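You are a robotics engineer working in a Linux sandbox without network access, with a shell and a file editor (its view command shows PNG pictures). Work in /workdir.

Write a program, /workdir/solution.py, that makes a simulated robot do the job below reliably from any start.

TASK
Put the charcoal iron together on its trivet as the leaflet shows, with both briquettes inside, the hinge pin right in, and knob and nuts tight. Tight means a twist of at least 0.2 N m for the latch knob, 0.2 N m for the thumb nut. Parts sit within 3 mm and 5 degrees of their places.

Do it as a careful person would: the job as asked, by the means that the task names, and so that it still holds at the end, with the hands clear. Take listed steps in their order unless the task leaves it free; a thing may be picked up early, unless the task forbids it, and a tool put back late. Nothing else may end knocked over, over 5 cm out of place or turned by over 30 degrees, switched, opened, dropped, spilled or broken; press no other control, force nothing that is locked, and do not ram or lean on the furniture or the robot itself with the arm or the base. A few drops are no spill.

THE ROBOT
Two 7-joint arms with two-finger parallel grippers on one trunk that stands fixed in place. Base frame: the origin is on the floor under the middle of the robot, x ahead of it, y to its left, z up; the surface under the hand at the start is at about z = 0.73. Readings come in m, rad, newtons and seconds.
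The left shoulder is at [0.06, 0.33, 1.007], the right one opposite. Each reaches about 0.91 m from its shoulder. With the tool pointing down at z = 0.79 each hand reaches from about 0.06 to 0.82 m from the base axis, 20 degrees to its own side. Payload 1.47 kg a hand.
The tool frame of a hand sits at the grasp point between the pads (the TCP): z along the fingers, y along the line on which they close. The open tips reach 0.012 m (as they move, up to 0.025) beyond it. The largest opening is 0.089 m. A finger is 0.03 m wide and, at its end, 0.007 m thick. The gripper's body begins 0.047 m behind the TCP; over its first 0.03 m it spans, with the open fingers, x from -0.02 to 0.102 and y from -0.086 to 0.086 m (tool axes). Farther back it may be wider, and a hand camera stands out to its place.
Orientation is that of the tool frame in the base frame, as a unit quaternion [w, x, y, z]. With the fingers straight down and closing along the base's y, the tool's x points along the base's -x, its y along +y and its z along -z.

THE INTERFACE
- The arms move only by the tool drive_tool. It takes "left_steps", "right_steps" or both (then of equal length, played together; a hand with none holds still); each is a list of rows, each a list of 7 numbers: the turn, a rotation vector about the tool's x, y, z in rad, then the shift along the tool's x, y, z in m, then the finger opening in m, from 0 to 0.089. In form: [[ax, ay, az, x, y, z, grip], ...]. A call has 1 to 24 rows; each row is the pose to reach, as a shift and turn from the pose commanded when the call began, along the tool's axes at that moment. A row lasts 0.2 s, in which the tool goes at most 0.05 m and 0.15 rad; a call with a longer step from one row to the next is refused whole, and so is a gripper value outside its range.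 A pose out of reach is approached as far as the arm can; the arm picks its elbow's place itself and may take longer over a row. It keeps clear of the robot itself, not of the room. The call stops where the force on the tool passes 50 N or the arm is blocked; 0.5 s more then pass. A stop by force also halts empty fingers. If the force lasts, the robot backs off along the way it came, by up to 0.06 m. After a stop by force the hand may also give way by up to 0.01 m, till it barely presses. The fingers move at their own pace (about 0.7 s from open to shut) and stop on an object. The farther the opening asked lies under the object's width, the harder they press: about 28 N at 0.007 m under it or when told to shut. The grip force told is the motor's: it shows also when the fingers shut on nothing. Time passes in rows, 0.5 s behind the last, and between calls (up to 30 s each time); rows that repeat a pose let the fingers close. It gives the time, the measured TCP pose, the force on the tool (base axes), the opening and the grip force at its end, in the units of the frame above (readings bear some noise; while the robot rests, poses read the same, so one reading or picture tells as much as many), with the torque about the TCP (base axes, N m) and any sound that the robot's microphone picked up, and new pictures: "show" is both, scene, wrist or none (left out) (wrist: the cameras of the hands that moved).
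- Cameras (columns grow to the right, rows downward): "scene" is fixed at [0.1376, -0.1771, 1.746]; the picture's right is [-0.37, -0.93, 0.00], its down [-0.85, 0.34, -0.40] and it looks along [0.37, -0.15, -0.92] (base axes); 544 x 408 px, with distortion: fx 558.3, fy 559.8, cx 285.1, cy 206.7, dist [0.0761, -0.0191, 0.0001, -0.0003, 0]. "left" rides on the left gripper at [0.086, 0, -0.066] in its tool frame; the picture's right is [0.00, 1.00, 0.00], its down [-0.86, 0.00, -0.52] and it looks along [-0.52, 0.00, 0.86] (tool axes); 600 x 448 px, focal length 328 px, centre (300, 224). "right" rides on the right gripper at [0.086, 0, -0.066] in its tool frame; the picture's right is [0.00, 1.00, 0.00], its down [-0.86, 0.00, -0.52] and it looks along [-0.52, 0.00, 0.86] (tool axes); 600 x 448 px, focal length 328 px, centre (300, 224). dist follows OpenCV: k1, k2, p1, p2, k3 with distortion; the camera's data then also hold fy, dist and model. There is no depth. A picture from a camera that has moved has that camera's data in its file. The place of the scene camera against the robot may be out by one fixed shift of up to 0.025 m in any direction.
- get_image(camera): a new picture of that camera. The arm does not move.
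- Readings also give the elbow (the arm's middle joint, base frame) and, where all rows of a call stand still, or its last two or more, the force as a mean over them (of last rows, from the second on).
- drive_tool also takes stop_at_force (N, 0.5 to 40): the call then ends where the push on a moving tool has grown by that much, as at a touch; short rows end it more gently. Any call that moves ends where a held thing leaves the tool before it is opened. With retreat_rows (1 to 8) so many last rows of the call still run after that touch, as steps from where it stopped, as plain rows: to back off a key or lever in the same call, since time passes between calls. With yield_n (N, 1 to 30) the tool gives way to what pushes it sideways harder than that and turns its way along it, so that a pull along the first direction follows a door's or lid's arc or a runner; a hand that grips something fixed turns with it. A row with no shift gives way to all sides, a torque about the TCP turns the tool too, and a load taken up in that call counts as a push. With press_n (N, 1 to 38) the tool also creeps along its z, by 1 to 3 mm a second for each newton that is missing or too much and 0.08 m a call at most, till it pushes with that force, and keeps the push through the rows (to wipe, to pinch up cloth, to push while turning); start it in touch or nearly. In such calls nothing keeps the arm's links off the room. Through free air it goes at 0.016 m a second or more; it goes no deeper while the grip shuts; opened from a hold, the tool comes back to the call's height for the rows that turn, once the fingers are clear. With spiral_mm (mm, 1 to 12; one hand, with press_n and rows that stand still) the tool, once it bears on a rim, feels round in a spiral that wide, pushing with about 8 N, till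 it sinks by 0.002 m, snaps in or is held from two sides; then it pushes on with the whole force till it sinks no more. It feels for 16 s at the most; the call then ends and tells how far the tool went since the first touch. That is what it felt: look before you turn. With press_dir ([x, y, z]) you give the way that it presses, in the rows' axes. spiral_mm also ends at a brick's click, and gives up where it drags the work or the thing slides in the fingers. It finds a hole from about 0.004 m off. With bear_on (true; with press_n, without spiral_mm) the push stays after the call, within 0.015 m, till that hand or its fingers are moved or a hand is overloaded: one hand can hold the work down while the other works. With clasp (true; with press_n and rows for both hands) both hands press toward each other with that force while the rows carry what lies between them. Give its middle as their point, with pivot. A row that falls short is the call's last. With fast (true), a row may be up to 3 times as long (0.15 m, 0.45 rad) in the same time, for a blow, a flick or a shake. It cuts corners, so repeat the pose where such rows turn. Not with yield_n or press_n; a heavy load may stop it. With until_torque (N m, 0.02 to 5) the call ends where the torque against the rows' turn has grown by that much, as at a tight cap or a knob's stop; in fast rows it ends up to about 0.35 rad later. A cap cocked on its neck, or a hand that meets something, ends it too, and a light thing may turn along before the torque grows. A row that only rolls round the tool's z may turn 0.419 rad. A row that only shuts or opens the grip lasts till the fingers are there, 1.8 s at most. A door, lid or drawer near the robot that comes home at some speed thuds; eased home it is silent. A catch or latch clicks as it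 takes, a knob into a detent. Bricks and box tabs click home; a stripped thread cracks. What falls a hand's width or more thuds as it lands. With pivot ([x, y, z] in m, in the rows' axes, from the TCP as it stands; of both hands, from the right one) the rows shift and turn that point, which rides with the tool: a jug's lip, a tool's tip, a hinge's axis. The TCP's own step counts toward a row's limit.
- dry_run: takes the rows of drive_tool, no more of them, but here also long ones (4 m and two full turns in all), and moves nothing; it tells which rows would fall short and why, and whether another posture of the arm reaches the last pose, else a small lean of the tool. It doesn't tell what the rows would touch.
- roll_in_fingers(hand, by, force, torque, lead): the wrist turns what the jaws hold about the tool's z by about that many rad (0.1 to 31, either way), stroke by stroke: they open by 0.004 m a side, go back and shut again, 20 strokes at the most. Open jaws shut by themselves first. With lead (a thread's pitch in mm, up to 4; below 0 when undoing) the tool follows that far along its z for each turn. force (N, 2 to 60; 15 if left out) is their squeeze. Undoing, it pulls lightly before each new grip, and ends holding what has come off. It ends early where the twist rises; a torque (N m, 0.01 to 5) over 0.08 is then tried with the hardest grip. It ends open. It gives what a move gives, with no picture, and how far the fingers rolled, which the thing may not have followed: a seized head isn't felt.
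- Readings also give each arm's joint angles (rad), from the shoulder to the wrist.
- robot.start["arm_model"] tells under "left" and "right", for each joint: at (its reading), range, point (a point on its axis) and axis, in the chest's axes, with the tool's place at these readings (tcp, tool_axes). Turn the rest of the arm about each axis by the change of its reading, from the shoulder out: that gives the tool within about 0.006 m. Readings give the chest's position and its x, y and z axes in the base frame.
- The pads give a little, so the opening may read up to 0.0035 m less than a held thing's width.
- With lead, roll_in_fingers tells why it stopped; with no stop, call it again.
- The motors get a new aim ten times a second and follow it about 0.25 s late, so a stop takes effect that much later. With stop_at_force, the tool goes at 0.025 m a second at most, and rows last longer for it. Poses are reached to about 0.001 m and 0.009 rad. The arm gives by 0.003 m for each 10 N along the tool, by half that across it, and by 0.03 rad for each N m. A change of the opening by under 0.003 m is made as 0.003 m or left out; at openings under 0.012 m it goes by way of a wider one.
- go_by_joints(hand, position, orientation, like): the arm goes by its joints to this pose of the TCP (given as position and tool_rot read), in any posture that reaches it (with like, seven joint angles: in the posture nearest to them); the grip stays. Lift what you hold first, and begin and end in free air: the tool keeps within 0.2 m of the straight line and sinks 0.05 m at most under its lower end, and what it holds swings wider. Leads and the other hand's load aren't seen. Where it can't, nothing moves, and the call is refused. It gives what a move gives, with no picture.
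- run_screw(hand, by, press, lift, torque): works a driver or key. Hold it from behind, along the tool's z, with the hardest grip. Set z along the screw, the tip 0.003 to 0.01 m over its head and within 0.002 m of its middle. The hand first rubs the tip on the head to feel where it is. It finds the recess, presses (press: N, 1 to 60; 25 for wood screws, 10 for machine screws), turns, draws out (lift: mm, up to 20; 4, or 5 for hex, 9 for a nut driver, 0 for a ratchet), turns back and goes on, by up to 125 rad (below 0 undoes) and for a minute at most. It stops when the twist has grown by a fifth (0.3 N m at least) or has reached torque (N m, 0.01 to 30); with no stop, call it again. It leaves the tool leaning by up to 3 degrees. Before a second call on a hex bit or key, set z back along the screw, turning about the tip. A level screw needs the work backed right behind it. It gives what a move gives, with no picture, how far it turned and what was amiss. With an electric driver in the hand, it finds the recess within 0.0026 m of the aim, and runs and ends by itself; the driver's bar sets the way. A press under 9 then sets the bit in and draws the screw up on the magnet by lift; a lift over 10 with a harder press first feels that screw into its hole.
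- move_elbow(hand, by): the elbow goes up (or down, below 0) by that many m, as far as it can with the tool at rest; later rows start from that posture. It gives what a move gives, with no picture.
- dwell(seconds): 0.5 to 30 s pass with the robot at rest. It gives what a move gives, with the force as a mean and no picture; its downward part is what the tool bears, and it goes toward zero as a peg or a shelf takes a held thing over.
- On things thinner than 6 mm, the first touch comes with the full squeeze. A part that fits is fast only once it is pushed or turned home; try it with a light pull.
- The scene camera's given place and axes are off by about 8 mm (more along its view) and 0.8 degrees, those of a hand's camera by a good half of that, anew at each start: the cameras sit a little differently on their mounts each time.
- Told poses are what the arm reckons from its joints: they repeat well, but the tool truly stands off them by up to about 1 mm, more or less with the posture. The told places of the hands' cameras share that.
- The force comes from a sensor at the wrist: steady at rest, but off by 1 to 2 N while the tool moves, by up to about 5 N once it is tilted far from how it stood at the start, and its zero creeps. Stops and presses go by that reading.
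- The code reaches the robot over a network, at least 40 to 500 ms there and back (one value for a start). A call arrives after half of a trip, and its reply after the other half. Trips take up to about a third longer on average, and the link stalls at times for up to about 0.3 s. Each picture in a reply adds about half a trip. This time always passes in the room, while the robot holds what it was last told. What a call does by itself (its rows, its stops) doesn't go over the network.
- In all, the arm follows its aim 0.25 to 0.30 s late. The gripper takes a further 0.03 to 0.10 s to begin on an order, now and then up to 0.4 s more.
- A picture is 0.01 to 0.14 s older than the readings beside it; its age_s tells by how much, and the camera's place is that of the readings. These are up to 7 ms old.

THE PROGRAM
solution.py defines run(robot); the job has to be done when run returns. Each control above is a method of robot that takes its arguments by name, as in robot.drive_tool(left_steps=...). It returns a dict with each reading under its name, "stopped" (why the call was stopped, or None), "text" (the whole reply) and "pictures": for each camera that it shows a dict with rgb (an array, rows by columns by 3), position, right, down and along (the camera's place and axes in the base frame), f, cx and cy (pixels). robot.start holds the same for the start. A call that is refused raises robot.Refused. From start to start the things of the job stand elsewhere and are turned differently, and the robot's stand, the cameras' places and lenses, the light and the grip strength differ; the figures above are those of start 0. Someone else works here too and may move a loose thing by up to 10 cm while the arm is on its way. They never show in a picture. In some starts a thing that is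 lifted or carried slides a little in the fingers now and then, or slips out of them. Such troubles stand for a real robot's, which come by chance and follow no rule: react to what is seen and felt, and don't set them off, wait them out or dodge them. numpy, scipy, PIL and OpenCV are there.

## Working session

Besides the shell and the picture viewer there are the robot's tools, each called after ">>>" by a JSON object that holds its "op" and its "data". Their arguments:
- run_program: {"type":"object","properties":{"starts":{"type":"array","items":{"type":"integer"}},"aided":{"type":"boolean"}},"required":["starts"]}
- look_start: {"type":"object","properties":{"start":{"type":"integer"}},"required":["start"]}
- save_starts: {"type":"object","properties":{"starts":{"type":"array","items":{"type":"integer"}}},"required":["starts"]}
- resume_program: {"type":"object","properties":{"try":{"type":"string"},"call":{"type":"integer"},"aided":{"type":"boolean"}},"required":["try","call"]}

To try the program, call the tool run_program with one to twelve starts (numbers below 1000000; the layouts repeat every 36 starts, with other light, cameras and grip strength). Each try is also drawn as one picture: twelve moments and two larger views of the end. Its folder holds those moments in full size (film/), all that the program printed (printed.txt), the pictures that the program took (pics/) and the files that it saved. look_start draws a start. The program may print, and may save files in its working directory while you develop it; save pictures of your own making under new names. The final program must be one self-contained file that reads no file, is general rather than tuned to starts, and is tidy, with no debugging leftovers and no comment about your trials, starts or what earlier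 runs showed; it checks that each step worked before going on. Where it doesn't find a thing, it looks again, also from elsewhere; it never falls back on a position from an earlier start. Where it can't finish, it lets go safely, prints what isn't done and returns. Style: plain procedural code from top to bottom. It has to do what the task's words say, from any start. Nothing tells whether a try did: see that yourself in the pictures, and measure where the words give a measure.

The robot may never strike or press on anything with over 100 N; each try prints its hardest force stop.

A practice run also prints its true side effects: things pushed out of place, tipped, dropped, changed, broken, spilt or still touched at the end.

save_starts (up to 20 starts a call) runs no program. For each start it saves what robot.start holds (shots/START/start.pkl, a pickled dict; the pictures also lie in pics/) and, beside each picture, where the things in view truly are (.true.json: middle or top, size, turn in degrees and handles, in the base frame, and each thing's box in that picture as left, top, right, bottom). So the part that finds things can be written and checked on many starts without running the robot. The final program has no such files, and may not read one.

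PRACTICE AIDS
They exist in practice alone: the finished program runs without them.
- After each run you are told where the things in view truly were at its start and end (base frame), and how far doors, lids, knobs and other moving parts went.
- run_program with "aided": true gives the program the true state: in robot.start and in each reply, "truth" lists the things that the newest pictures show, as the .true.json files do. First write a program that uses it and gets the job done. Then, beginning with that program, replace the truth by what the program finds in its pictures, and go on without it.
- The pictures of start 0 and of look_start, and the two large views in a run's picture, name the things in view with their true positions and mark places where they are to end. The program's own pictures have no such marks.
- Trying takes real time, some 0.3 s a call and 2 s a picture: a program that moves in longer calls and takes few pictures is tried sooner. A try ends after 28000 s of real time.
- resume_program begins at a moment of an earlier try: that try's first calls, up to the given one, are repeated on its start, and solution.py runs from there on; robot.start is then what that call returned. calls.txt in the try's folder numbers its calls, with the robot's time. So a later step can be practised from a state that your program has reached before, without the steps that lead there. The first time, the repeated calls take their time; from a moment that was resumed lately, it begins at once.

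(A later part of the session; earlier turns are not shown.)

View /workdir/tmp/sheet.png

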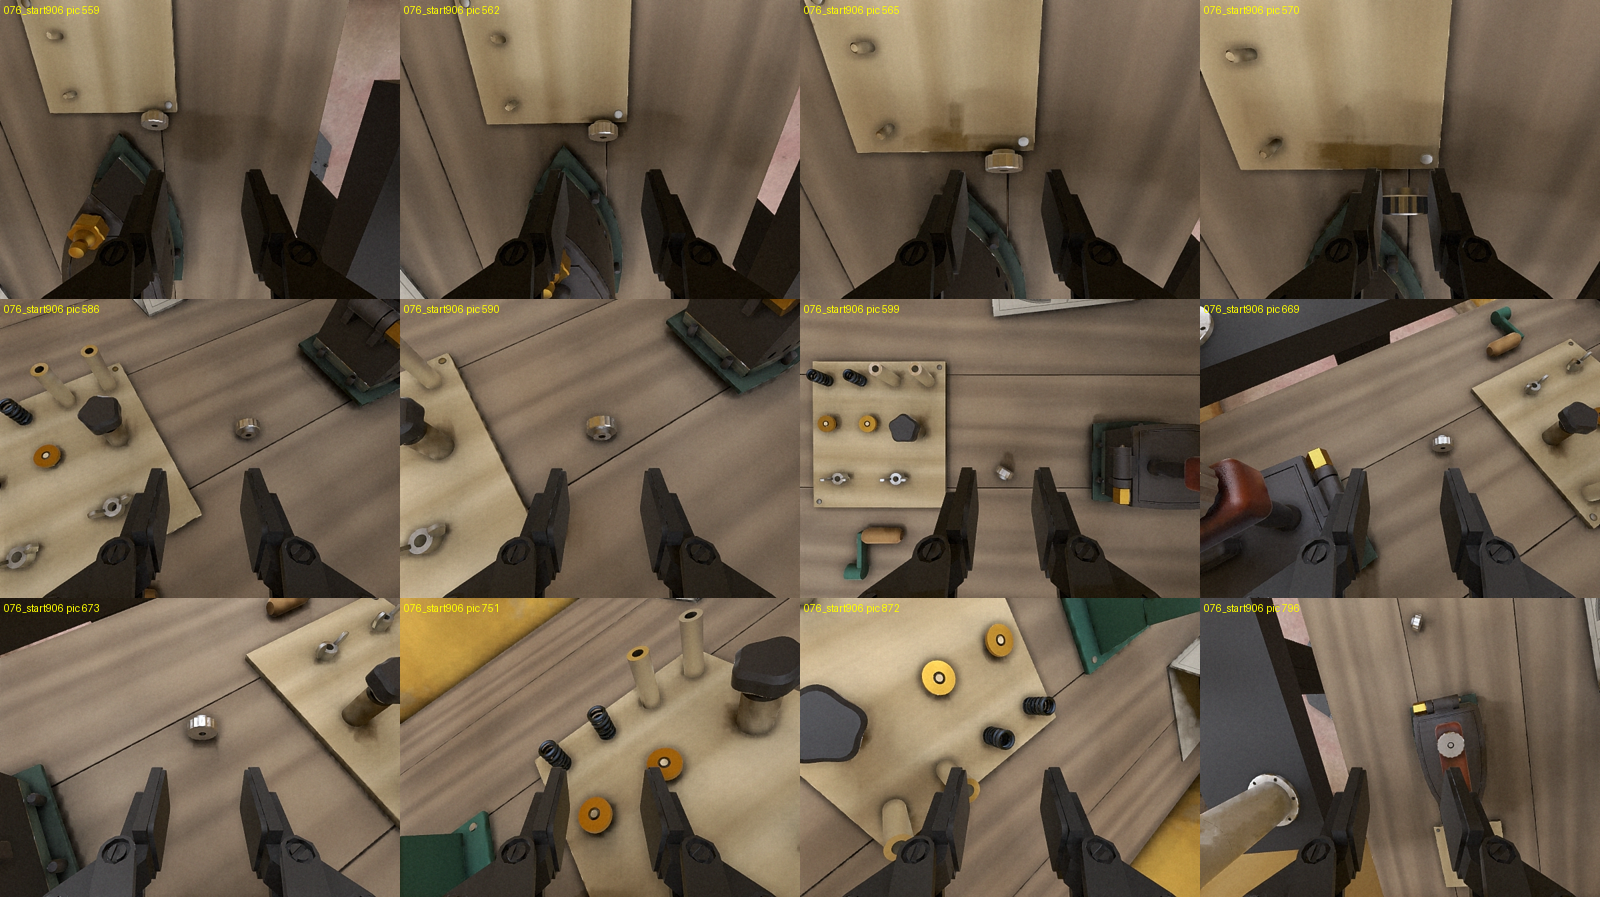

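```bash
cd /workdir && ls && ls src tools && wc -l src/* solution.py && md5sum solution.py tmp/final_076.py && cat runs/076_start906/printed.txt | head -100
```

```text
dev
pics
runs
shots
solution.py
src
start0
tmp
tools
src:
1_geometry.py
2_shapes.py
3_vision.py
4_search.py
5_motion.py
6_finding.py
7_paths.py
8_grips.py
9_job.py

tools:
bench.py
build.py
bundle.py
cal2.py
calib.py
data.py
ed.py
env.py
groups.py
label.py
lying.py
mkbench.py
mont.py
nogrip.py
plans.py
refind.py
replay.py
rf.sh
righting.py
rv.py
shapefit.py
sheet.py
st.sh
stock.py
stockerr.py
truths.py
   135 src/1_geometry.py
    83 src/2_shapes.py
   206 src/3_vision.py
    82 src/4_search.py
   163 src/5_motion.py
   249 src/6_finding.py
   267 src/7_paths.py
   340 src/8_grips.py
   265 src/9_job.py
  1790 solution.py
  3580 total
ade117ed71d8c6f5e6bba697f81fdd10  solution.py
ade117ed71d8c6f5e6bba697f81fdd10  tmp/final_076.py
nut: what lies there is something else
nut: what lies there is something else
nut: what lies there is something else
nut: it isn't where it was
nut: it isn't where it was
nut: it isn't where it was
nut: it isn't where it was
nut: the hand met something on its way down
nut: it isn't where it was
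nut: what lies there is something else
nut: what lies there is something else
nut: it isn't where it was
not done: nut
```

```bash
cd /workdir && cat tools/replay.py && cat tools/build.py && cat tools/ed.py && cat tools/sheet.py
```

```text
exec(open('/workdir/tools/lying.py').read())
import copy
def pic_numbers(folder):
    return sorted(int(os.path.basename(f).split('_')[0]) for f in glob.glob(f'/workdir/runs/{folder}/pics/*_right.json'))[1:]
def pic_view(folder, n, width):
    d = json.load(open(f'/workdir/runs/{folder}/pics/{n:03d}_right.json'))
    C = np.eye(4); C[:3, :3] = np.array([d['right'], d['down'], d['along']]).T; C[:3, 3] = 1000 * np.array(d['position'])
    C = pose_of(C[:3, 3], turn_of(C))
    v = view_of(dict(d, rgb=cv2.imread(f'/workdir/runs/{folder}/pics/{n:03d}_right.png')[:, :, ::-1].copy()), C @ inverse(GIVEN_MOUNT), width)
    v['blockers'] = []; v['n'] = n
    return v
def replay_survey(folder):
    ns = pic_numbers(folder); V = [pic_view(folder, n, (89, 60, 30)[k % 3]) for k, n in enumerate(ns[:12])]
    cache = f'/workdir/tmp/survey_{folder}.pkl'
    if os.path.exists(cache): STATE.update(pickle.load(open(cache, 'rb')))
    else:
        STATE.update(mount=GIVEN_MOUNT, things=[], doubted=[], tried=[], held=None, table=730.0, clarity=0.8, area=outline_of(block(*zip(*WORKSPACE), [0])[0]), shoulder=np.array([60., -330, 1007]))
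        find_mount(V); find_body(V); calibrate_mount(V + [pic_view(folder, n, 40) for n in ns[12:15]], known(), ()); take_stock(V)
        pickle.dump({k: v for k, v in STATE.items() if k != 'first views'}, open(cache, 'wb'))
    STATE['first views'] = V
def place_up_to(k):
    for step in STEPS[:k]:
        t = loose(step['name'])[0]; t.update(placed=True, pose=seat_of(step))
import sys, glob
fs = sorted(glob.glob('/workdir/src/*.py')) + ['/workdir/dev/' + f + '.py' for f in sys.argv[1:]]
open('/workdir/solution.py', 'w').write(''.join(open(f).read() for f in fs))
compile(open('/workdir/solution.py').read(), 'solution.py', 'exec')
def sub(f,a,b,n=1):
    s=open(f).read(); assert s.count(a)>=1,(f,a); assert n!=1 or s.count(a)==1,(f,a); open(f,'w').write(s.replace(a,b))
def cut(f,a,b,new):
    s=open(f).read(); i=s.index(a); j=s.index(b,i) if b else len(s); open(f,'w').write(s[:i]+new+s[j:])
import sys
from PIL import Image, ImageDraw
items=[a.split(':') for a in sys.argv[1:]]
cells=[(r,int(n)) for r,ns in items for n in ns.split(',')]
W,H=400,299
cols=min(4,len(cells))
im=Image.new('RGB',(W*cols,H*((len(cells)+cols-1)//cols)))
for k,(r,n) in enumerate(cells):
    p=Image.open(f'runs/{r}/pics/{n:03d}_right.png').convert('RGB').resize((W,H))
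    ImageDraw.Draw(p).text((4,4),f'{r} pic {n}',fill=(255,255,0))
    im.paste(p,((k%cols)*W,(k//cols)*H))
im.save('tmp/sheet.png')
```

```bash
cd /workdir && cat src/1_geometry.py src/2_shapes.py src/3_vision.py
```

```text
"""Puts the charcoal iron together with the right arm and its hand camera.

Lengths are in mm and angles in degrees; a pose is a 4 x 4 matrix.
"""
import functools
import itertools

import cv2
import numpy as np
from scipy.spatial.transform import Rotation

STATE = {}
UP = np.array([0.0, 0.0, 1.0])


# ------------------------------------------------------------------ geometry

def pose_of(position=(0, 0, 0), turn=(0, 0, 0)):
    pose = np.eye(4)
    pose[:3, :3] = Rotation.from_rotvec(np.radians(turn)).as_matrix()
    pose[:3, 3] = position
    return pose


def moved(x=0.0, y=0.0, z=0.0):
    return pose_of((x, y, z))


def turned(x=0.0, y=0.0, z=0.0):
    return pose_of(turn=(x, y, z))


def inverse(pose):
    return np.linalg.inv(pose)


def apply(pose, points):
    return np.asarray(points, float) @ pose[:3, :3].T + pose[:3, 3]


def turn_of(pose):
    return np.degrees(Rotation.from_matrix(pose[:3, :3]).as_rotvec())


def length(vectors):
    return np.linalg.norm(vectors, axis=-1)


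def unit(vectors):
    return vectors / (length(vectors)[..., None] + 1e-12)


def heading(vector):
    return np.degrees(np.arctan2(vector[1], vector[0]))


def wrap(angle, period=360.0):
    return (angle + period / 2) % period - period / 2


def tilt_of(pose):
    return np.degrees(np.arccos(np.clip(pose[2, 2], -1, 1)))


# ------------------------------------------------------------------ shapes

def ring(radius, z, corners=16, x=0.0):
    angles = (np.arange(corners) + 0.5) * 2 * np.pi / corners
    return np.c_[x + radius * np.cos(angles), radius * np.sin(angles), np.full(corners, float(z))]


def lathe(profile, corners=16, x=0.0):
    return np.array([ring(radius, z, corners, x) for radius, z in profile])


def outline(stations, z):
    """A convex outline, symmetric about x, from (x, half width) pairs."""
    side = [(x, -half, z) for x, half in stations]
    return np.array(side + [(x, -y, z) for x, y, _ in side[::-1] if y], float)


def block(xs, ys, zs):
    return np.array([[(xs[0], ys[0], z), (xs[1], ys[0], z), (xs[1], ys[1], z), (xs[0], ys[1], z)] for z in zs], float)


def shape_of(lofts, spacing):
    """Edge samples and convex pieces of a thing given as stacks of rings; a lone ring is a mark on a face."""
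    edges, pieces = [], []
    for rings in lofts:
        rings = np.array(rings, float, ndmin=3)
        onward = np.roll(rings, -1, axis=1)
        axis = unit(np.cross(rings[0], onward[0]).sum(axis=0))
        sides = unit(np.cross(onward[1:] - rings[:-1], rings[1:] - onward[:-1]))
        cap = np.broadcast_to(axis, rings[:1].shape)
        faces = np.concatenate([-cap, sides, cap])
        edges.append(np.stack([rings, onward, faces[:-1], faces[1:]], axis=2).reshape(-1, 4, 3))
        edges.append(np.stack([rings[:-1], rings[1:], np.roll(sides, 1, axis=1), sides], axis=2).reshape(-1, 4, 3))
        for low, high, normals in zip(rings[:-1], rings[1:], sides):
            if (high[0] - low[0]) @ axis > 0.1:
                normals, anchors = np.vstack([normals, -axis, axis]), np.vstack([low, low[0], high[0]])
                pieces.append((np.c_[normals, -(normals * anchors).sum(axis=1)], np.vstack([low, high])))
    first, last, one, other = np.concatenate(edges).transpose(1, 0, 2)
    counts = np.round(length(last - first) / spacing + 0.3).astype(int)
    owner = np.repeat(np.arange(len(counts)), counts)
    share = np.concatenate([(np.arange(count) + 0.5) / count for count in counts if count])
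    return dict(points=first[owner] + share[:, None] * (last - first)[owner], tangents=unit(last - first)[owner],
                one=one[owner], other=other[owner], corners=[corners for _, corners in pieces],
                planes=np.vstack([planes for planes, _ in pieces]),
                starts=np.cumsum([0] + [len(planes) for planes, _ in pieces[:-1]]))


def hidden(shape, points, eye):
    """Which of the points the shape hides from the eye, all in the shape's frame."""
    normals, offsets = shape['planes'][:, :3], shape['planes'][:, 3]
    outside = points @ normals.T + offsets + 0.15
    rate = unit(eye - points) @ normals.T
    crossing = -outside / np.where(abs(rate) < 1e-9, 1e-9, rate)
    enter = np.maximum.reduceat(np.where(rate <= -1e-9, crossing, 0.0), shape['starts'], axis=1)
    leave = np.minimum.reduceat(np.where(rate > -1e-9, crossing, 1e9), shape['starts'], axis=1)
    return (np.maximum(enter, 0) < leave).any(axis=1)


def visible_edges(shape, eye):
    """Indices of the samples on outlines and creases that an eye in the shape's frame sees."""
    sight = eye - shape['points']
    one, other = (sight * shape['one']).sum(axis=1) > 0, (sight * shape['other']).sum(axis=1) > 0
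    crease = (shape['one'] * shape['other']).sum(axis=1) < 0.75
    found = np.flatnonzero((one != other) | (one & crease))
    return found[~hidden(shape, shape['points'][found], eye)]


def distance_to(shape, points):
    """Roughly how far the points lie outside the shape, in its frame."""
    outside = points @ shape['planes'][:, :3].T + shape['planes'][:, 3]
    return np.maximum.reduceat(outside, shape['starts'], axis=1).min(axis=1)


# ------------------------------------------------------------------ the parts and the hand

SOLE = [(0, 44.9), (30, 47.7), (60, 48.2), (92, 46.0), (120, 40.1), (146, 30.6), (170, 18.0), (195, 0)]
MOUTH = [(5, 40.3), (30.3, 42.7), (59.9, 43.2), (91.3, 41.0), (118.6, 35.3), (144, 26.0), (163.1, 16.0)]
BEAD = [(8, 37.6), (30.5, 39.7), (59.8, 40.2), (90.9, 38), (117.8, 32.4), (142.8, 23.2), (154.5, 17.2)]
GRATE = [(-74, 39.0), (-35, 41.6), (-10, 40.9), (15, 38.7), (42, 32.1), (60, 25.4), (74.4, 18.3)]
SLOTS = [(-63.7, 32.8), (-51.7, 33.8), (-39.7, 33.8), (-27.7, 33.8), (16.3, 30.8), (28.3, 27.8), (40.3, 24.8), (52.3, 20.8)]
RIM, STUD_X, STUD_TOP, HINGE_X, HINGE_Z = 72.0, 171.0, 88.5, -11.0, 75.3
ROD_XS, ROD_TOP, LID_TOP = (25.0, 125.0), 105.5, 11.0
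HOLE_WEIGHT, PIN_HEAD_PIECES = 4, 3


def barrel(radius, ys, z):
    return apply(moved(HINGE_X, 0, z) @ turned(x=-90), lathe([(radius, y) for y in ys]))


def body_shape():
    """The body, with the edges of a solid block but hollow to hands and eyes."""
    fittings = [lathe([(2.85, RIM), (2.85, STUD_TOP)], 12, STUD_X), barrel(8.45, (13.4, 22), HINGE_Z), barrel(8.45, (-22, -13.4), HINGE_Z)]
    outer, inner = outline(SOLE, RIM), outline(MOUTH + [(MOUTH[-1][0], 0)], RIM)
    tops = np.stack([outer, np.roll(outer, -1, axis=0), np.roll(inner, -1, axis=0), inner], axis=1)
    hollow = shape_of([[outline(SOLE, 0.5), outline(SOLE, 12)], *[[top * (1, 1, 12 / RIM), top] for top in tops], *fittings], 4)
    solid = shape_of([[outline(SOLE, 0.5), outer], outline(MOUTH, RIM), *fittings,
                      *[barrel(3.4, [y], HINGE_Z) for y in (-22, -13.4, 13.4, 22)]], 4)
    return dict(solid, corners=hollow['corners'], planes=hollow['planes'], starts=hollow['starts'])


def handle_section(x, scale):
    quarters = [(7.9 * a + 6.2 * np.cos(angle), 6.8 * b + 6.2 * np.sin(angle))
                for k, (a, b) in enumerate(((1, 1), (-1, 1), (-1, -1), (1, -1))) for angle in np.radians(90 * k + np.arange(0, 91, 30))]
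    return [(x, scale * y, 13 + scale * z) for y, z in quarters]


FINGER = [block((-14.6, 14.6), (0, 2.15), (-37, 0)), block((-15.7, 15.7), (2.15, 7), (-37, -1)),
          block((-7.9, 7.9), (7, 13.8), (-45, -10.3))]
PAD = [block((-16, 16), (0.6, 7.4), (-37, 0.3)), block((-8, 8), (7, 14.3), (-45, -10))]
LINK = np.vstack([block((-19, 19), (3, 44), [-78]), block((-19, 19), (3, 21), [-38])])
SHAPES = {
    'body': body_shape(),
    'grate': shape_of([[outline(GRATE, 5.4), outline(GRATE, 10.6)], block((-19, 5.7), (-2.5, 2.5), (10.6, 46.7)),
                       *[block((x - 2.6, x + 2.6), (-half, half), [z]) for x, half in SLOTS for z in (5.4, 10.6)]], 4),
    'briquette': shape_of([lathe([(18.2, 0), (19.7, 1.3), (19.7, 34.7), (18.2, 36)], 6), ring(4.9, 0, 12), ring(4.9, 36, 12)], 2.5),
    'lid': shape_of([[outline(SOLE, 6.4), outline(SOLE, 10)], [outline(MOUTH, z) * (1, 0.98, 1) for z in (0.4, 6.4)],
                     outline(BEAD, 10.3) + (0.4, 0, 0), outline(BEAD, 12) - (0.4, 0, 0),
                     *[ring(3.25, z, 12, STUD_X) for z in (6.2, 10.2)], barrel(8.4, (-12.6, 12.6), 9.1),
                     block((59.6, 92.2), (-5.7, 5.7), (10, 29)), *[lathe([(2.8, 10), (2.8, 105)], 12, x) for x in ROD_XS]], 4),
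    'pin': shape_of([apply(turned(y=90), lathe([(7.9, -18), (9.1, -17), (9.1, -1), (7.9, 0)], 6)),
                     apply(turned(y=90), lathe([(3, 0), (3, 42.5), (1.4, 47)], 12))], 1.5),
    'knob': shape_of([lathe([(13.4, 5.6), (13.4, 15)], 6), lathe([(8.9, 0), (8.9, 4)]), ring(2.8, 0, 12),
                      lathe([(7.8, 16), (5.8, 20), (3.7, 22), (6.1, 25.4), (4.8, 29.3)])], 1.5),
    'pillar': shape_of([lathe([(9.5, 0), (9.5, 4.3), (6.6, 8.2), (8.2, 28), (6.6, 47.8), (9.5, 51.7), (9.5, 56)]),
                        ring(3.25, 0, 12), ring(3.25, 56, 12)], 2),
    'handle': shape_of([[handle_section(x, scale) for x, scale in ((-66.8, 0.85), (-62.4, 1), (62.4, 1), (66.8, 0.85))],
                        *[ring(3.4, z, 12, x) for x in (-50, 50) for z in (0, 26)] * HOLE_WEIGHT], 2.5),
    'nut': shape_of([lathe([(12.75, 4), (12.75, 14)], 24), lathe([(8.5, 0), (8.5, 4)], 18), ring(3.2, 0, 12), ring(3.2, 14, 12)], 1.5),
    'board': shape_of([block((-65, 65), (-75, 75), (0, 8)), block((35.8, 45.8), (-71.4, -41), (8, 13)),
                       *[lathe([(2.3, 8), (2.3, 22)], 8, 34.5) + (0, y, 0) for y in (3.5, 55)],
                       *[ring(3.5, 8, 8, x) + (0, y, 0) for x, y in ((-57.4, 66.6), (56.6, -20.2))]], 3),
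    'trivet': shape_of([[outline([(1.16 * x - 12, half + 9) for x, half in SOLE], z) for z in (-17, 4)]], 6),
    'rod ends': shape_of([lathe([(2.8, 80), (2.8, 105)], 12, x) for x in ROD_XS], 1.2),
    'finger': shape_of(FINGER, 2),
}
GIVEN_MOUNT = moved(86, 0, -66) @ turned(y=-31.12) @ turned(z=90)


def finger_reach(width):
    """How far the finger tips stand beyond the TCP at this opening."""
    return np.sqrt(55 ** 2 - (width / 2 - 9) ** 2) - 30


def finger_poses(width):
    return [turned(z=side) @ moved(0, width / 2, finger_reach(width)) for side in (0, 180)]


def hand_shape(width, pieces=(*PAD, LINK)):
    """What of the hand may stand in its own camera's way."""
    return shape_of([apply(pose, rings) for pose in finger_poses(width) for rings in pieces], 8)


def middle_of(name, pose):
    return apply(pose, SHAPES[name]['points'].mean(axis=0))


# ------------------------------------------------------------------ fitting shapes to pictures

def view_of(picture, tool, width):
    """A picture with its edge strengths, in units of its grain."""
    rgb, lens = picture['rgb'], np.array([[picture['f'], 0, picture['cx'] - 0.5],
                                          [0, picture.get('fy', picture['f']), picture['cy'] - 0.5], [0, 0, 1]])
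    if picture.get('dist') is not None:
        rgb = cv2.undistort(rgb, lens, np.array(picture['dist'], float))
    level = np.sqrt(rgb.astype(np.float32) + 10)
    channels = level @ np.float32([[0.33, 1.0, -0.5], [0.34, 0.0, 1.0], [0.33, -1.0, -0.5]])
    channels = np.dstack([cv2.GaussianBlur(channels[..., k], (0, 0), blur) for k, blur in enumerate((0.7, 1.1, 1.1))])
    across, down = (cv2.Scharr(channels, cv2.CV_32F, dx, 1 - dx) for dx in (1, 0))
    grain = np.maximum(np.median(np.hypot(across, down).reshape(-1, 3), axis=0), 0.6)
    grain = np.maximum(grain, 0.8 * grain[0])
    across, down = across / grain, down / grain
    tensor = np.dstack([(across ** 2).sum(axis=2), (across * down).sum(axis=2), (down ** 2).sum(axis=2)])
    return dict(rgb=rgb, lens=lens, tensor=tensor, tool=tool, width=width, hand=hand_shape(width))


def pixels_of(view, points):
    """Where points in the camera's frame show."""
    scaled = points @ view['lens'].T
    return scaled[..., :2] / np.maximum(scaled[..., 2:], 1e-3)


def in_frame(view, pixels, border=4):
    return ((pixels > border) & (pixels < np.array(view['rgb'].shape[1::-1]) - border)).all(axis=-1)


def unobstructed(shape, view, points):
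    """Which of a shape's points, given in the camera's frame, lie in the picture with neither the hand nor another thing before them."""
    keep = in_frame(view, pixels_of(view, points)) & ~hidden(view['hand'], apply(STATE['mount'], points), STATE['mount'][:3, 3])
    for other, pose in view.get('blockers', ()):
        if other is not shape:
            relative = inverse(pose) @ view['tool'] @ STATE['mount']
            keep &= ~hidden(other, apply(relative, points), relative[:3, 3])
    return keep


def sighted(shape, view, pose):
    """The edge samples in sight of a shape posed in the camera's frame, with their pixels and normals."""
    found = visible_edges(shape, inverse(pose)[:3, 3])
    points = apply(pose, shape['points'][found])
    pixels = pixels_of(view, points)
    along = pixels_of(view, points + 0.1 * shape['tangents'][found] @ pose[:3, :3].T) - pixels
    keep = unobstructed(shape, view, points) & (points[:, 2] > 20) & (length(along) * points[:, 2] > 0.03 * view['lens'][0, 0])
    return found[keep], pixels[keep], unit(along[keep])[:, ::-1] * (1, -1)


def edge_profiles(view, pixels, normals, steps):
    """How much like an edge of the right direction the picture is, from 0 to 1, at steps along each normal."""
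    spots = (pixels[:, None] + steps[:, None] * normals[:, None]).astype(np.float32)
    xx, xy, yy = cv2.remap(view['tensor'], spots, None, cv2.INTER_CUBIC).transpose(2, 0, 1)
    across = xx * normals[:, :1] ** 2 + 2 * xy * normals[:, :1] * normals[:, 1:] + yy * normals[:, 1:] ** 2
    strength = np.sqrt(np.maximum(across - 3 * (xx + yy - across), 0))
    return strength ** 2 / (strength ** 2 + 3 * strength + 6)


def align(pairs, placing, spread, sweeps=(1.0, 0.4), rounds=4):
    """Fit (shape, view) pairs to their pictures.

    placing(values) gives each pair's pose in its camera; spread is how far each value may be off.
    """
    spread, random = np.array(spread, float), np.random.default_rng(0)
    values = np.zeros(len(spread))
    for stage, sweep in enumerate((*sweeps, *[0] * rounds)):
        poses = placing(values * spread)
        nudged = [placing((values + 1e-3 * step) * spread) for step in np.eye(len(spread))]
        sights, slopes = [], []
        for k, (shape, view) in enumerate(pairs):
            found, pixels, normals = sighted(shape, view, poses[k])
            sights.append((view, pixels, normals))
            slopes.append(np.stack([((pixels_of(view, apply(other[k], shape['points'][found])) - pixels) * normals).sum(axis=1)
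                                    for other in nudged], axis=1) / 1e-3)
        slopes = np.vstack(slopes)
        if len(slopes) < 8:
            break
        wander = sweep * np.median(length(slopes))
        span = min(round(4 + 4 * wander), 60)
        steps = np.arange(-2 * span, 2 * span + 1) / 2
        profiles = np.vstack([edge_profiles(*sight, steps) for sight in sights if len(sight[1])]).astype(np.float32)
        if sweep:
            values = values + best_shift(profiles, slopes, values, sweep, wander, random)
            continue
        offsets, weights = nearest_edges(profiles, steps, 1.5 if stage == len(sweeps) else 1.0)
        change = np.zeros(len(spread))
        for _ in range(4):
            trust = weights / (1 + ((offsets - slopes @ change) / 0.6) ** 2) / (1 + len(slopes) / 200)
            change = np.linalg.solve(slopes.T * trust @ slopes + 0.1 * np.eye(len(spread)), slopes.T @ (trust * offsets) - 0.1 * values)
        values = values + change
    return values * spread


def best_shift(profiles, slopes, values, sweep, wander, random):
    """The change of the values that lays the most samples on edges, by ever finer random search."""
    rows = random.permutation(len(slopes))[:300]
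    profiles = 5 * profiles[rows] * (profiles[rows] >= cv2.dilate(profiles[rows], np.ones((1, 3))))
    profiles -= 0.7 * cv2.blur(profiles, (25, 1))
    best, middle = np.zeros((1, len(values))), profiles.shape[1] // 2
    for share in (1.0, 0.35, 0.12):
        smooth = cv2.GaussianBlur(profiles, (0, 0), max(0.5 * share * wander, 1.0), sigmaY=0.01)
        tries = np.vstack([best, best[random.integers(len(best), size=2500)] + share * sweep * random.normal(size=(2500, len(values)))])
        cells = np.clip(np.rint(2 * tries @ slopes[rows].T).astype(int) + middle, 0, 2 * middle)
        scores = smooth[np.arange(len(rows)), cells].mean(axis=1) - 0.002 * ((values + tries) ** 2).sum(axis=1)
        best = tries[np.argsort(-scores)[:25]]
    return best[0]


def nearest_edges(profiles, steps, tolerance):
    before, here, after = profiles[:, :-2], profiles[:, 1:-1], profiles[:, 2:]
    peaks = np.where((here >= before) & (here > after), here, 0)
    pick = np.arange(len(profiles)), (peaks * np.exp(-0.25 * (steps[1:-1] / tolerance) ** 2)).argmax(axis=1)
    bend = np.minimum(before[pick] - 2 * here[pick] + after[pick], -1e-6)
    return steps[1:-1][pick[1]] + np.clip(0.25 * (before[pick] - after[pick]) / bend, -0.25, 0.25), peaks[pick]


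def eye_of(view):
    return (view['tool'] @ STATE['mount'])[:3, 3]


def in_camera(view, pose):
    return inverse(view['tool'] @ STATE['mount']) @ pose


def fit(name, pose, views, spread, about=np.eye(4), **options):
    """Refine a part's pose in the room; spread is its doubt along and round the axes of the frame about."""
    pivot = moved(*middle_of(name, pose)) @ pose_of(turn=turn_of(about))
    cameras, rest = [in_camera(view, pivot) for view in views], inverse(pivot) @ pose
    values = align([(SHAPES[name], view) for view in views],
                   lambda values: cameras @ pose_of(values[:3], values[3:]) @ rest, spread, **options)
    return pivot @ pose_of(values[:3], values[3:]) @ rest


def borne_out(name, pose, view):
    """A part's edge samples in sight, their normals, and how well the picture bears out each."""
    found, pixels, normals = sighted(SHAPES[name], view, in_camera(view, pose))
    if not len(found):
        return found, normals, np.zeros(0)
    steps = np.arange(-8, 9) / 2
    offsets, weights = nearest_edges(edge_profiles(view, pixels, normals, steps), steps, 1.0)
    return found, normals, weights * np.exp(-offsets ** 2)


def support(name, pose, views):
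    """How well the pictures bear out a part's edges, in their worse half plus in their worst direction."""
    (total, count), worst = np.zeros((2, len(SHAPES[name]['points']))), 0.0
    for found, normals, borne in (borne_out(name, pose, view) for view in views):
        total[found] += borne
        count[found] += 1
        shares = np.linalg.solve(normals.T @ normals + 0.1 * np.eye(2), normals.T * borne @ normals)
        worst += len(found) * np.linalg.eigvals(shares).real.min()
    if count.sum() < 20:
        return 0.0
    borne = np.sort(np.repeat(total / np.maximum(count, 1), count.astype(int)))
    return borne[:len(borne) // 2].mean() + worst / count.sum()


def evidence(name, pose, views):
    """How much of the pictures a part explains: the sum by which its edges are borne out better than by chance."""
    return sum((borne_out(name, pose, view)[2] - 0.25).sum() for view in views)


def colour_suits(name, pose, views):
    """Whether brass parts look yellow against the table and the others don't, and cast ones look dark."""
    pieces, seen = SHAPES[name]['corners'][:PIN_HEAD_PIECES if name == 'pin' else None], []
    for view in views:
        points = apply(in_camera(view, pose), np.vstack([(corners + corners.mean(axis=0)) / 2 for corners in pieces]))
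        seen += [view['rgb'][row, column] for column, row in pixels_of(view, points[unobstructed(SHAPES[name], view, points)]).astype(int)]
    if not seen:
        return False
    _, green, blue = np.log((np.array(seen) + 5.0) / (STATE['table colour'] + 5)).T
    dark, yellow = np.median(green) < -0.2, np.median(green - blue)
    return yellow > 0.3 if name in ('knob', 'pin') else yellow < 0.55 and (dark or name not in ('pillar', 'briquette'))


def fingers_in(views):
    return [(dict(view, hand=hand_shape(view['width'], [LINK]), blockers=()), pose) for view in views for pose in finger_poses(view['width'])]


def calibrate_mount(views, things=(), sweeps=(1, 0.4, 0.15)):
    """Find where the camera truly sits on the hand, from the fingers at several openings and things seen from several sides."""
    fingers = fingers_in(views)
    pairs = [(SHAPES['finger'], view) for view, _ in fingers] + [(SHAPES[thing['name']], view) for thing in things for view in views]
    hands, first = inverse([view['tool'] for view in views]), STATE['mount']

    def placing(values):
        changes = [pose_of(six[:3], six[3:]) for six in values.reshape(-1, 6)]
        seen = [hands @ thing['pose'] @ change for thing, change in zip(things, changes[1:])]
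        return inverse(first @ changes[0]) @ np.concatenate([[pose for _, pose in fingers], *seen])

    values = align(pairs, placing, [3, 3, 4, 0.3, 0.3, 0.3] + [2, 2, 2, 0.01, 0.01, 0.5] * len(things), sweeps, rounds=8)
    STATE['mount'] = first @ pose_of(values[:3], values[3:6])
    for thing, six in zip(things, values.reshape(-1, 6)[1:]):
        thing['pose'] = thing['pose'] @ pose_of(six[:3], six[3:])


def find_mount(views):
    """Calibrate from many first guesses and keep the result that the fingers' edges bear out best."""
    results = []
    for along, aside in itertools.product((-14, -7, 0, 7, 14), ((0, 0), (7, 0), (-7, 0), (0, 7), (0, -7))):
        STATE['mount'] = GIVEN_MOUNT @ moved(*aside, along)
        calibrate_mount(views)
        results.append((sum(support('finger', view['tool'] @ pose, [view]) for view, pose in fingers_in(views)), STATE['mount']))
    STATE['mount'] = max(results, key=lambda result: result[0])[1]
```

```bash
cd /workdir && cat src/4_search.py src/5_motion.py
```

```text
# ------------------------------------------------------------------ searching the table

ALL_ROUND = np.vstack([ring(130, 300, 6), [0, 0, 300]])


def level_edges(view):
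    """Each pixel's edge as if it lay level: its strength times its doubled direction in the room; and where the hand isn't."""
    xx, xy, yy = view['tensor'].transpose(2, 0, 1)
    major = (xx + yy + np.hypot(xx - yy, 2 * xy)) / 2
    strength = np.sqrt(np.maximum(major - 3 * (xx + yy - major), 0))
    angle = np.arctan2(2 * xy, xx - yy) / 2
    rows, columns = np.indices(angle.shape)
    lines = np.dstack([np.cos(angle), np.sin(angle), -columns * np.cos(angle) - rows * np.sin(angle)])
    normals = lines @ view['lens'] @ (view['tool'] @ STATE['mount'])[:2, :3].T
    doubled = 2 * np.arctan2(normals[..., 1], normals[..., 0])
    strength = strength ** 2 / (strength ** 2 + 3 * strength + 6)
    clear = np.ones(angle.shape, np.float32)
    for corners in view['hand']['corners']:
        pixels = pixels_of(view, apply(inverse(STATE['mount']), corners))
        cv2.fillConvexPoly(clear, cv2.convexHull(np.clip(pixels, -5000, 5000).astype(np.int32)), 0)
    clear = cv2.erode(clear, np.ones((9, 9), np.uint8))
    return np.dstack([strength * np.cos(doubled) * clear, strength * np.sin(doubled) * clear, clear]).astype(np.float32)


def edge_volumes(views, low, high, earlier=()):
    """A fine and a coarse grid over the table whose levels hold the edges on which the views agree, less those of earlier views."""
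    cameras = [view['lens'] @ inverse(view['tool'] @ STATE['mount'])[:3] for view in views]
    edges, pasts = [level_edges(view) for view in views], edge_volumes(earlier, low, high) if earlier else (None, None)
    blur = 0.5 * max(np.mean([view['lens'][0, 0] / (eye_of(view)[2] - STATE['table']) for view in views]) - 0.2, 1)
    return [dict(cameras=cameras, edges=[cv2.GaussianBlur(image, (0, 0), blur * cell) for image in edges], past=past, levels={},
                 low=np.array(low, float), cell=cell, size=tuple(int(n) for n in (np.array(high) - low) / cell))
            for cell, past in zip((1.5, 3.0), pasts)]


def volume_level(volume, z):
    if z not in volume['levels']:
        plane = np.array([[volume['cell'], 0, volume['low'][0]], [0, volume['cell'], volume['low'][1]], [0, 0, z], [0, 0, 1]])
        total = sum(cv2.warpPerspective(edges, camera @ plane, volume['size'], flags=cv2.INTER_LINEAR | cv2.WARP_INVERSE_MAP)
                    for camera, edges in zip(volume['cameras'], volume['edges']))
        level = np.array([np.pad(total[..., k] / (total[..., 2] + 0.5), 100) for k in (0, 1)])
        if volume['past']:
            level *= 1 - np.clip((level * volume_level(volume['past'], z)).sum(axis=0) / ((level ** 2).sum(axis=0) + 1e-3), 0, 1)
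        volume['levels'][z] = level
    return volume['levels'][z]


def template_of(shape, pose, eyes):
    """The edges that show to eyes so placed against the part, with their doubled directions if level, weighted by how often they show."""
    weights = np.zeros(len(shape['points']))
    for eye in apply(inverse(pose) @ moved(*pose[:3, 3]), eyes):
        weights[visible_edges(shape, eye)] += 1
    tangents, sight = shape['tangents'] @ pose[:3, :3].T, eyes.mean(axis=0)
    tangents -= tangents[:, 2:] * sight / sight[2]
    keep = np.random.default_rng(0).permutation(np.flatnonzero((weights > len(eyes) / 5) & (length(tangents) > 0.66)))[:110]
    return apply(pose, shape['points'][keep]), 2 * heading(tangents[keep].T) + 180, weights[keep] / weights[keep].sum()


def likely_poses(volume, name, rests, count, taken):
    """The poses outside the taken outlines where the volume looks most like the part; a rest is a pose and the turns to try."""
    width, height = volume['size']
    best, which, tried = np.zeros((height, width), np.float32), np.zeros((height, width), int), []
    for rest, turns in rests:
        points, doubled, weights = template_of(SHAPES[name], rest, apply(turned(z=-turns.mean()), volume.get('eyes', ALL_ROUND)))
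        for turn in turns:
            score = np.zeros_like(best)
            cells = np.rint(apply(turned(z=turn), points)[:, :2] / volume['cell']).astype(int) + 100
            for (i, j), z, angle, weight in zip(cells, 4 * np.rint(points[:, 2] / 4), np.radians(doubled + 2 * turn), weights):
                for part, share in zip(volume_level(volume, z), (np.cos(angle), np.sin(angle))):
                    cv2.scaleAdd(part[j:j + height, i:i + width], weight * share, score, score)
            which[score > best] = len(tried)
            best = np.maximum(best, score)
            tried.append(turned(z=turn) @ rest)
    for spots in taken:
        cv2.fillConvexPoly(best, cv2.convexHull(np.int32((spots - volume['low']) / volume['cell'])), 0)
    found = []
    for _ in range(count):
        j, i = np.unravel_index(best.argmax(), best.shape)
        found.append(moved(*(volume['low'] + volume['cell'] * np.array([i, j]))) @ tried[which[j, i]])
        cv2.circle(best, (int(i), int(j)), int(12 / volume['cell']), 0, -1)
    return found


# ------------------------------------------------------------------ moving the arm

UPPER_ARM, FOREARM, WRIST, WRIST_OFFSET = 297.6, 351.2, (0, 0, -247), 76.0
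LEAST_REACH, MOST_REACH = 160.0, 645.0


class Setback(Exception):
    """A step went wrong in a way that a fresh try may mend."""


class Impasse(Exception):
    """A step went wrong for good."""


def call(name, **arguments):
    try:
        STATE['reply'] = getattr(STATE['robot'], name)(**arguments)
    except STATE['robot'].Refused as refusal:
        raise Setback(str(refusal))
    return STATE['reply']


def tool_pose(hand='right'):
    w, x, y, z = STATE['reply'][hand + '_tool_rot']
    return pose_of(1000 * np.array(STATE['reply'][hand + '_position']), Rotation.from_quat([x, y, z, w]).as_rotvec(degrees=True))


def force():
    return np.array(STATE['reply']['right_contact_force'], float)


def twist():
    return STATE['reply']['right_ft_torque'][2]


def opening():
    return 1000 * STATE['reply']['right_grip_width']


def pointing_down(position, yaw, lean=0.0):
    """A tool pose with the camera on the side opposite to yaw; lean swings the fingers toward yaw."""
    return moved(*position) @ turned(z=yaw) @ turned(y=180 - lean)


def yaw_of(tool):
    return heading(tool[:3, 1]) - 90


def between(start, goal, share):
    pose = pose_of(turn=share * turn_of(goal @ inverse(start))) @ start
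    pose[:3, 3] = start[:3, 3] + share * (goal[:3, 3] - start[:3, 3])
    return pose


def row_of(change, width):
    return [float(value) for value in (*np.radians(turn_of(change)), *change[:3, 3] / 1000, np.clip(width, 0, 89) / 1000)]


def track(aim, anchored):
    """Keep the estimate of the commanded pose, from which all rows count, in step with the readings."""
    error, way = inverse(aim) @ tool_pose(), (aim - STATE['aim'])[:3, 3]
    adrift = length(error[:3, 3]) > 1.5 or length(turn_of(error)) > 0.9
    if "on the row's line" in STATE['reply']['text']:
        STATE['aim'] = between(STATE['aim'], aim, np.clip((tool_pose() - STATE['aim'])[:3, 3] @ way / (way @ way + 1e-6), 0, 1))
    else:
        STATE['aim'] = between(aim, tool_pose(), 1.0 if STATE['reply']['stopped'] else 0.0 if anchored else 1.0 if adrift else 0.25)


def mind_grip():
    """Notice if the held part has slipped out of the fingers, or so far that they have it only by a thin end."""
    if opening() > max(STATE['pinch'] - 6, 2.5):
        return
    call('drive_tool', right_steps=[row_of(np.eye(4), 0)] * 2)
    if opening() < 4:
        STATE['held'].update(lost=True, pose=tool_pose() @ STATE['hold'])
        STATE['held'] = None
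        raise Setback('it slipped out of the fingers')
    end = apply(STATE['hold'], SHAPES[STATE['held']['name']]['points'])[:, 2].min()
    hold = moved(z=finger_reach(opening()) - 6 - end) @ STATE['hold']
    STATE.update(hold=hold, gripped=hold, pinch=opening())
    raise Setback('it has slid in the fingers')


def drive(poses, widths=None, anchored=False, **options):
    """Go through the poses, one row each; tells whether a stop that was asked for ended the move.

    anchored says that the fingers hold something fixed, which draws the tool off its commanded pose.
    """
    rows = list(zip(poses, widths or [STATE['width']] * len(poses)))
    for first in range(0, len(rows), 20):
        part = rows[first:first + 20]
        reply = call('drive_tool', right_steps=[row_of(inverse(STATE['aim']) @ pose, width) for pose, width in part], **options)
        STATE['width'] = part[-1][1]
        track(part[-1][0], anchored)
        if STATE['held']:
            mind_grip()
        if reply['stopped']:
            if 'stop_at_force' in options or 'until_torque' in options:
                return True
            raise Setback(reply['stopped'])
    return False


def line(start, goal, step):
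    count = int(max(length(goal[:3, 3] - start[:3, 3]) / step, length(turn_of(goal @ inverse(start))) / 8.2)) + 1
    return [between(start, goal, k / count) for k in range(1, count + 1)]


def move(goal, step=30.0, rest=1, **options):
    return drive(line(STATE['aim'], goal, step) + [goal] * rest, **options)


def shift(by, **options):
    return move(moved(*by) @ STATE['aim'], **options)


def feel(goal, limit, step=5.0):
    """Go toward the pose till something pushes back twice at one spot; returns how far short of it the tool is."""
    short = np.inf
    while move(goal, step=step, stop_at_force=limit):
        before, short = short, length(goal[:3, 3] - tool_pose()[:3, 3])
        if before - short < 0.8:
            return short
    short = length(goal[:3, 3] - tool_pose()[:3, 3])
    return short if short > 4 else 0.0


def set_grip(width):
    drive([STATE['aim']] * 3, [width] * 3)
    return opening()


def rolls(pose, angle, step=21.0):
    count = int(np.ceil(abs(angle) / step))
    return [pose @ turned(z=angle * k / count) for k in range(1, count + 1)]


def reach_of(tool):
    """The way from the shoulder to the arm's last bend, which lies behind the hand and off its axis."""
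    toward = unit(apply(inverse(tool), STATE['shoulder']) * (1, 1, 0))
    return apply(tool, WRIST + WRIST_OFFSET * toward) - STATE['shoulder']


def wrist_roll(tool):
    """Degrees by which the last joint stands off the middle of its range."""
    return wrap(yaw_of(tool) - heading(apply(tool, WRIST) - STATE['shoulder']) - 180)


def take_view():
    """A picture of the hand camera with the arm at rest."""
    drive([STATE['aim']], show='wrist')
    view = view_of(STATE['reply']['pictures']['right'], tool_pose(), opening())
    view['blockers'] = [(SHAPES[STATE['held']['name']], tool_pose() @ STATE['hold'])] if STATE['held'] else []
    return view


def begin(robot):
    shoulder = 1000 * (np.array(robot.start['chest position']) + robot.start['arm_model']['right']['point'][0])
    STATE.update(robot=robot, reply=robot.start, shoulder=shoulder, mount=GIVEN_MOUNT, width=89.0, held=None, things=[],
                 doubted=[], tried=[], bumps=[], table=730.0, side=-600.0, area=outline_of(block(*zip(*WORKSPACE), [0])[0]), clarity=0.8)
    STATE['aim'] = tool_pose()
```

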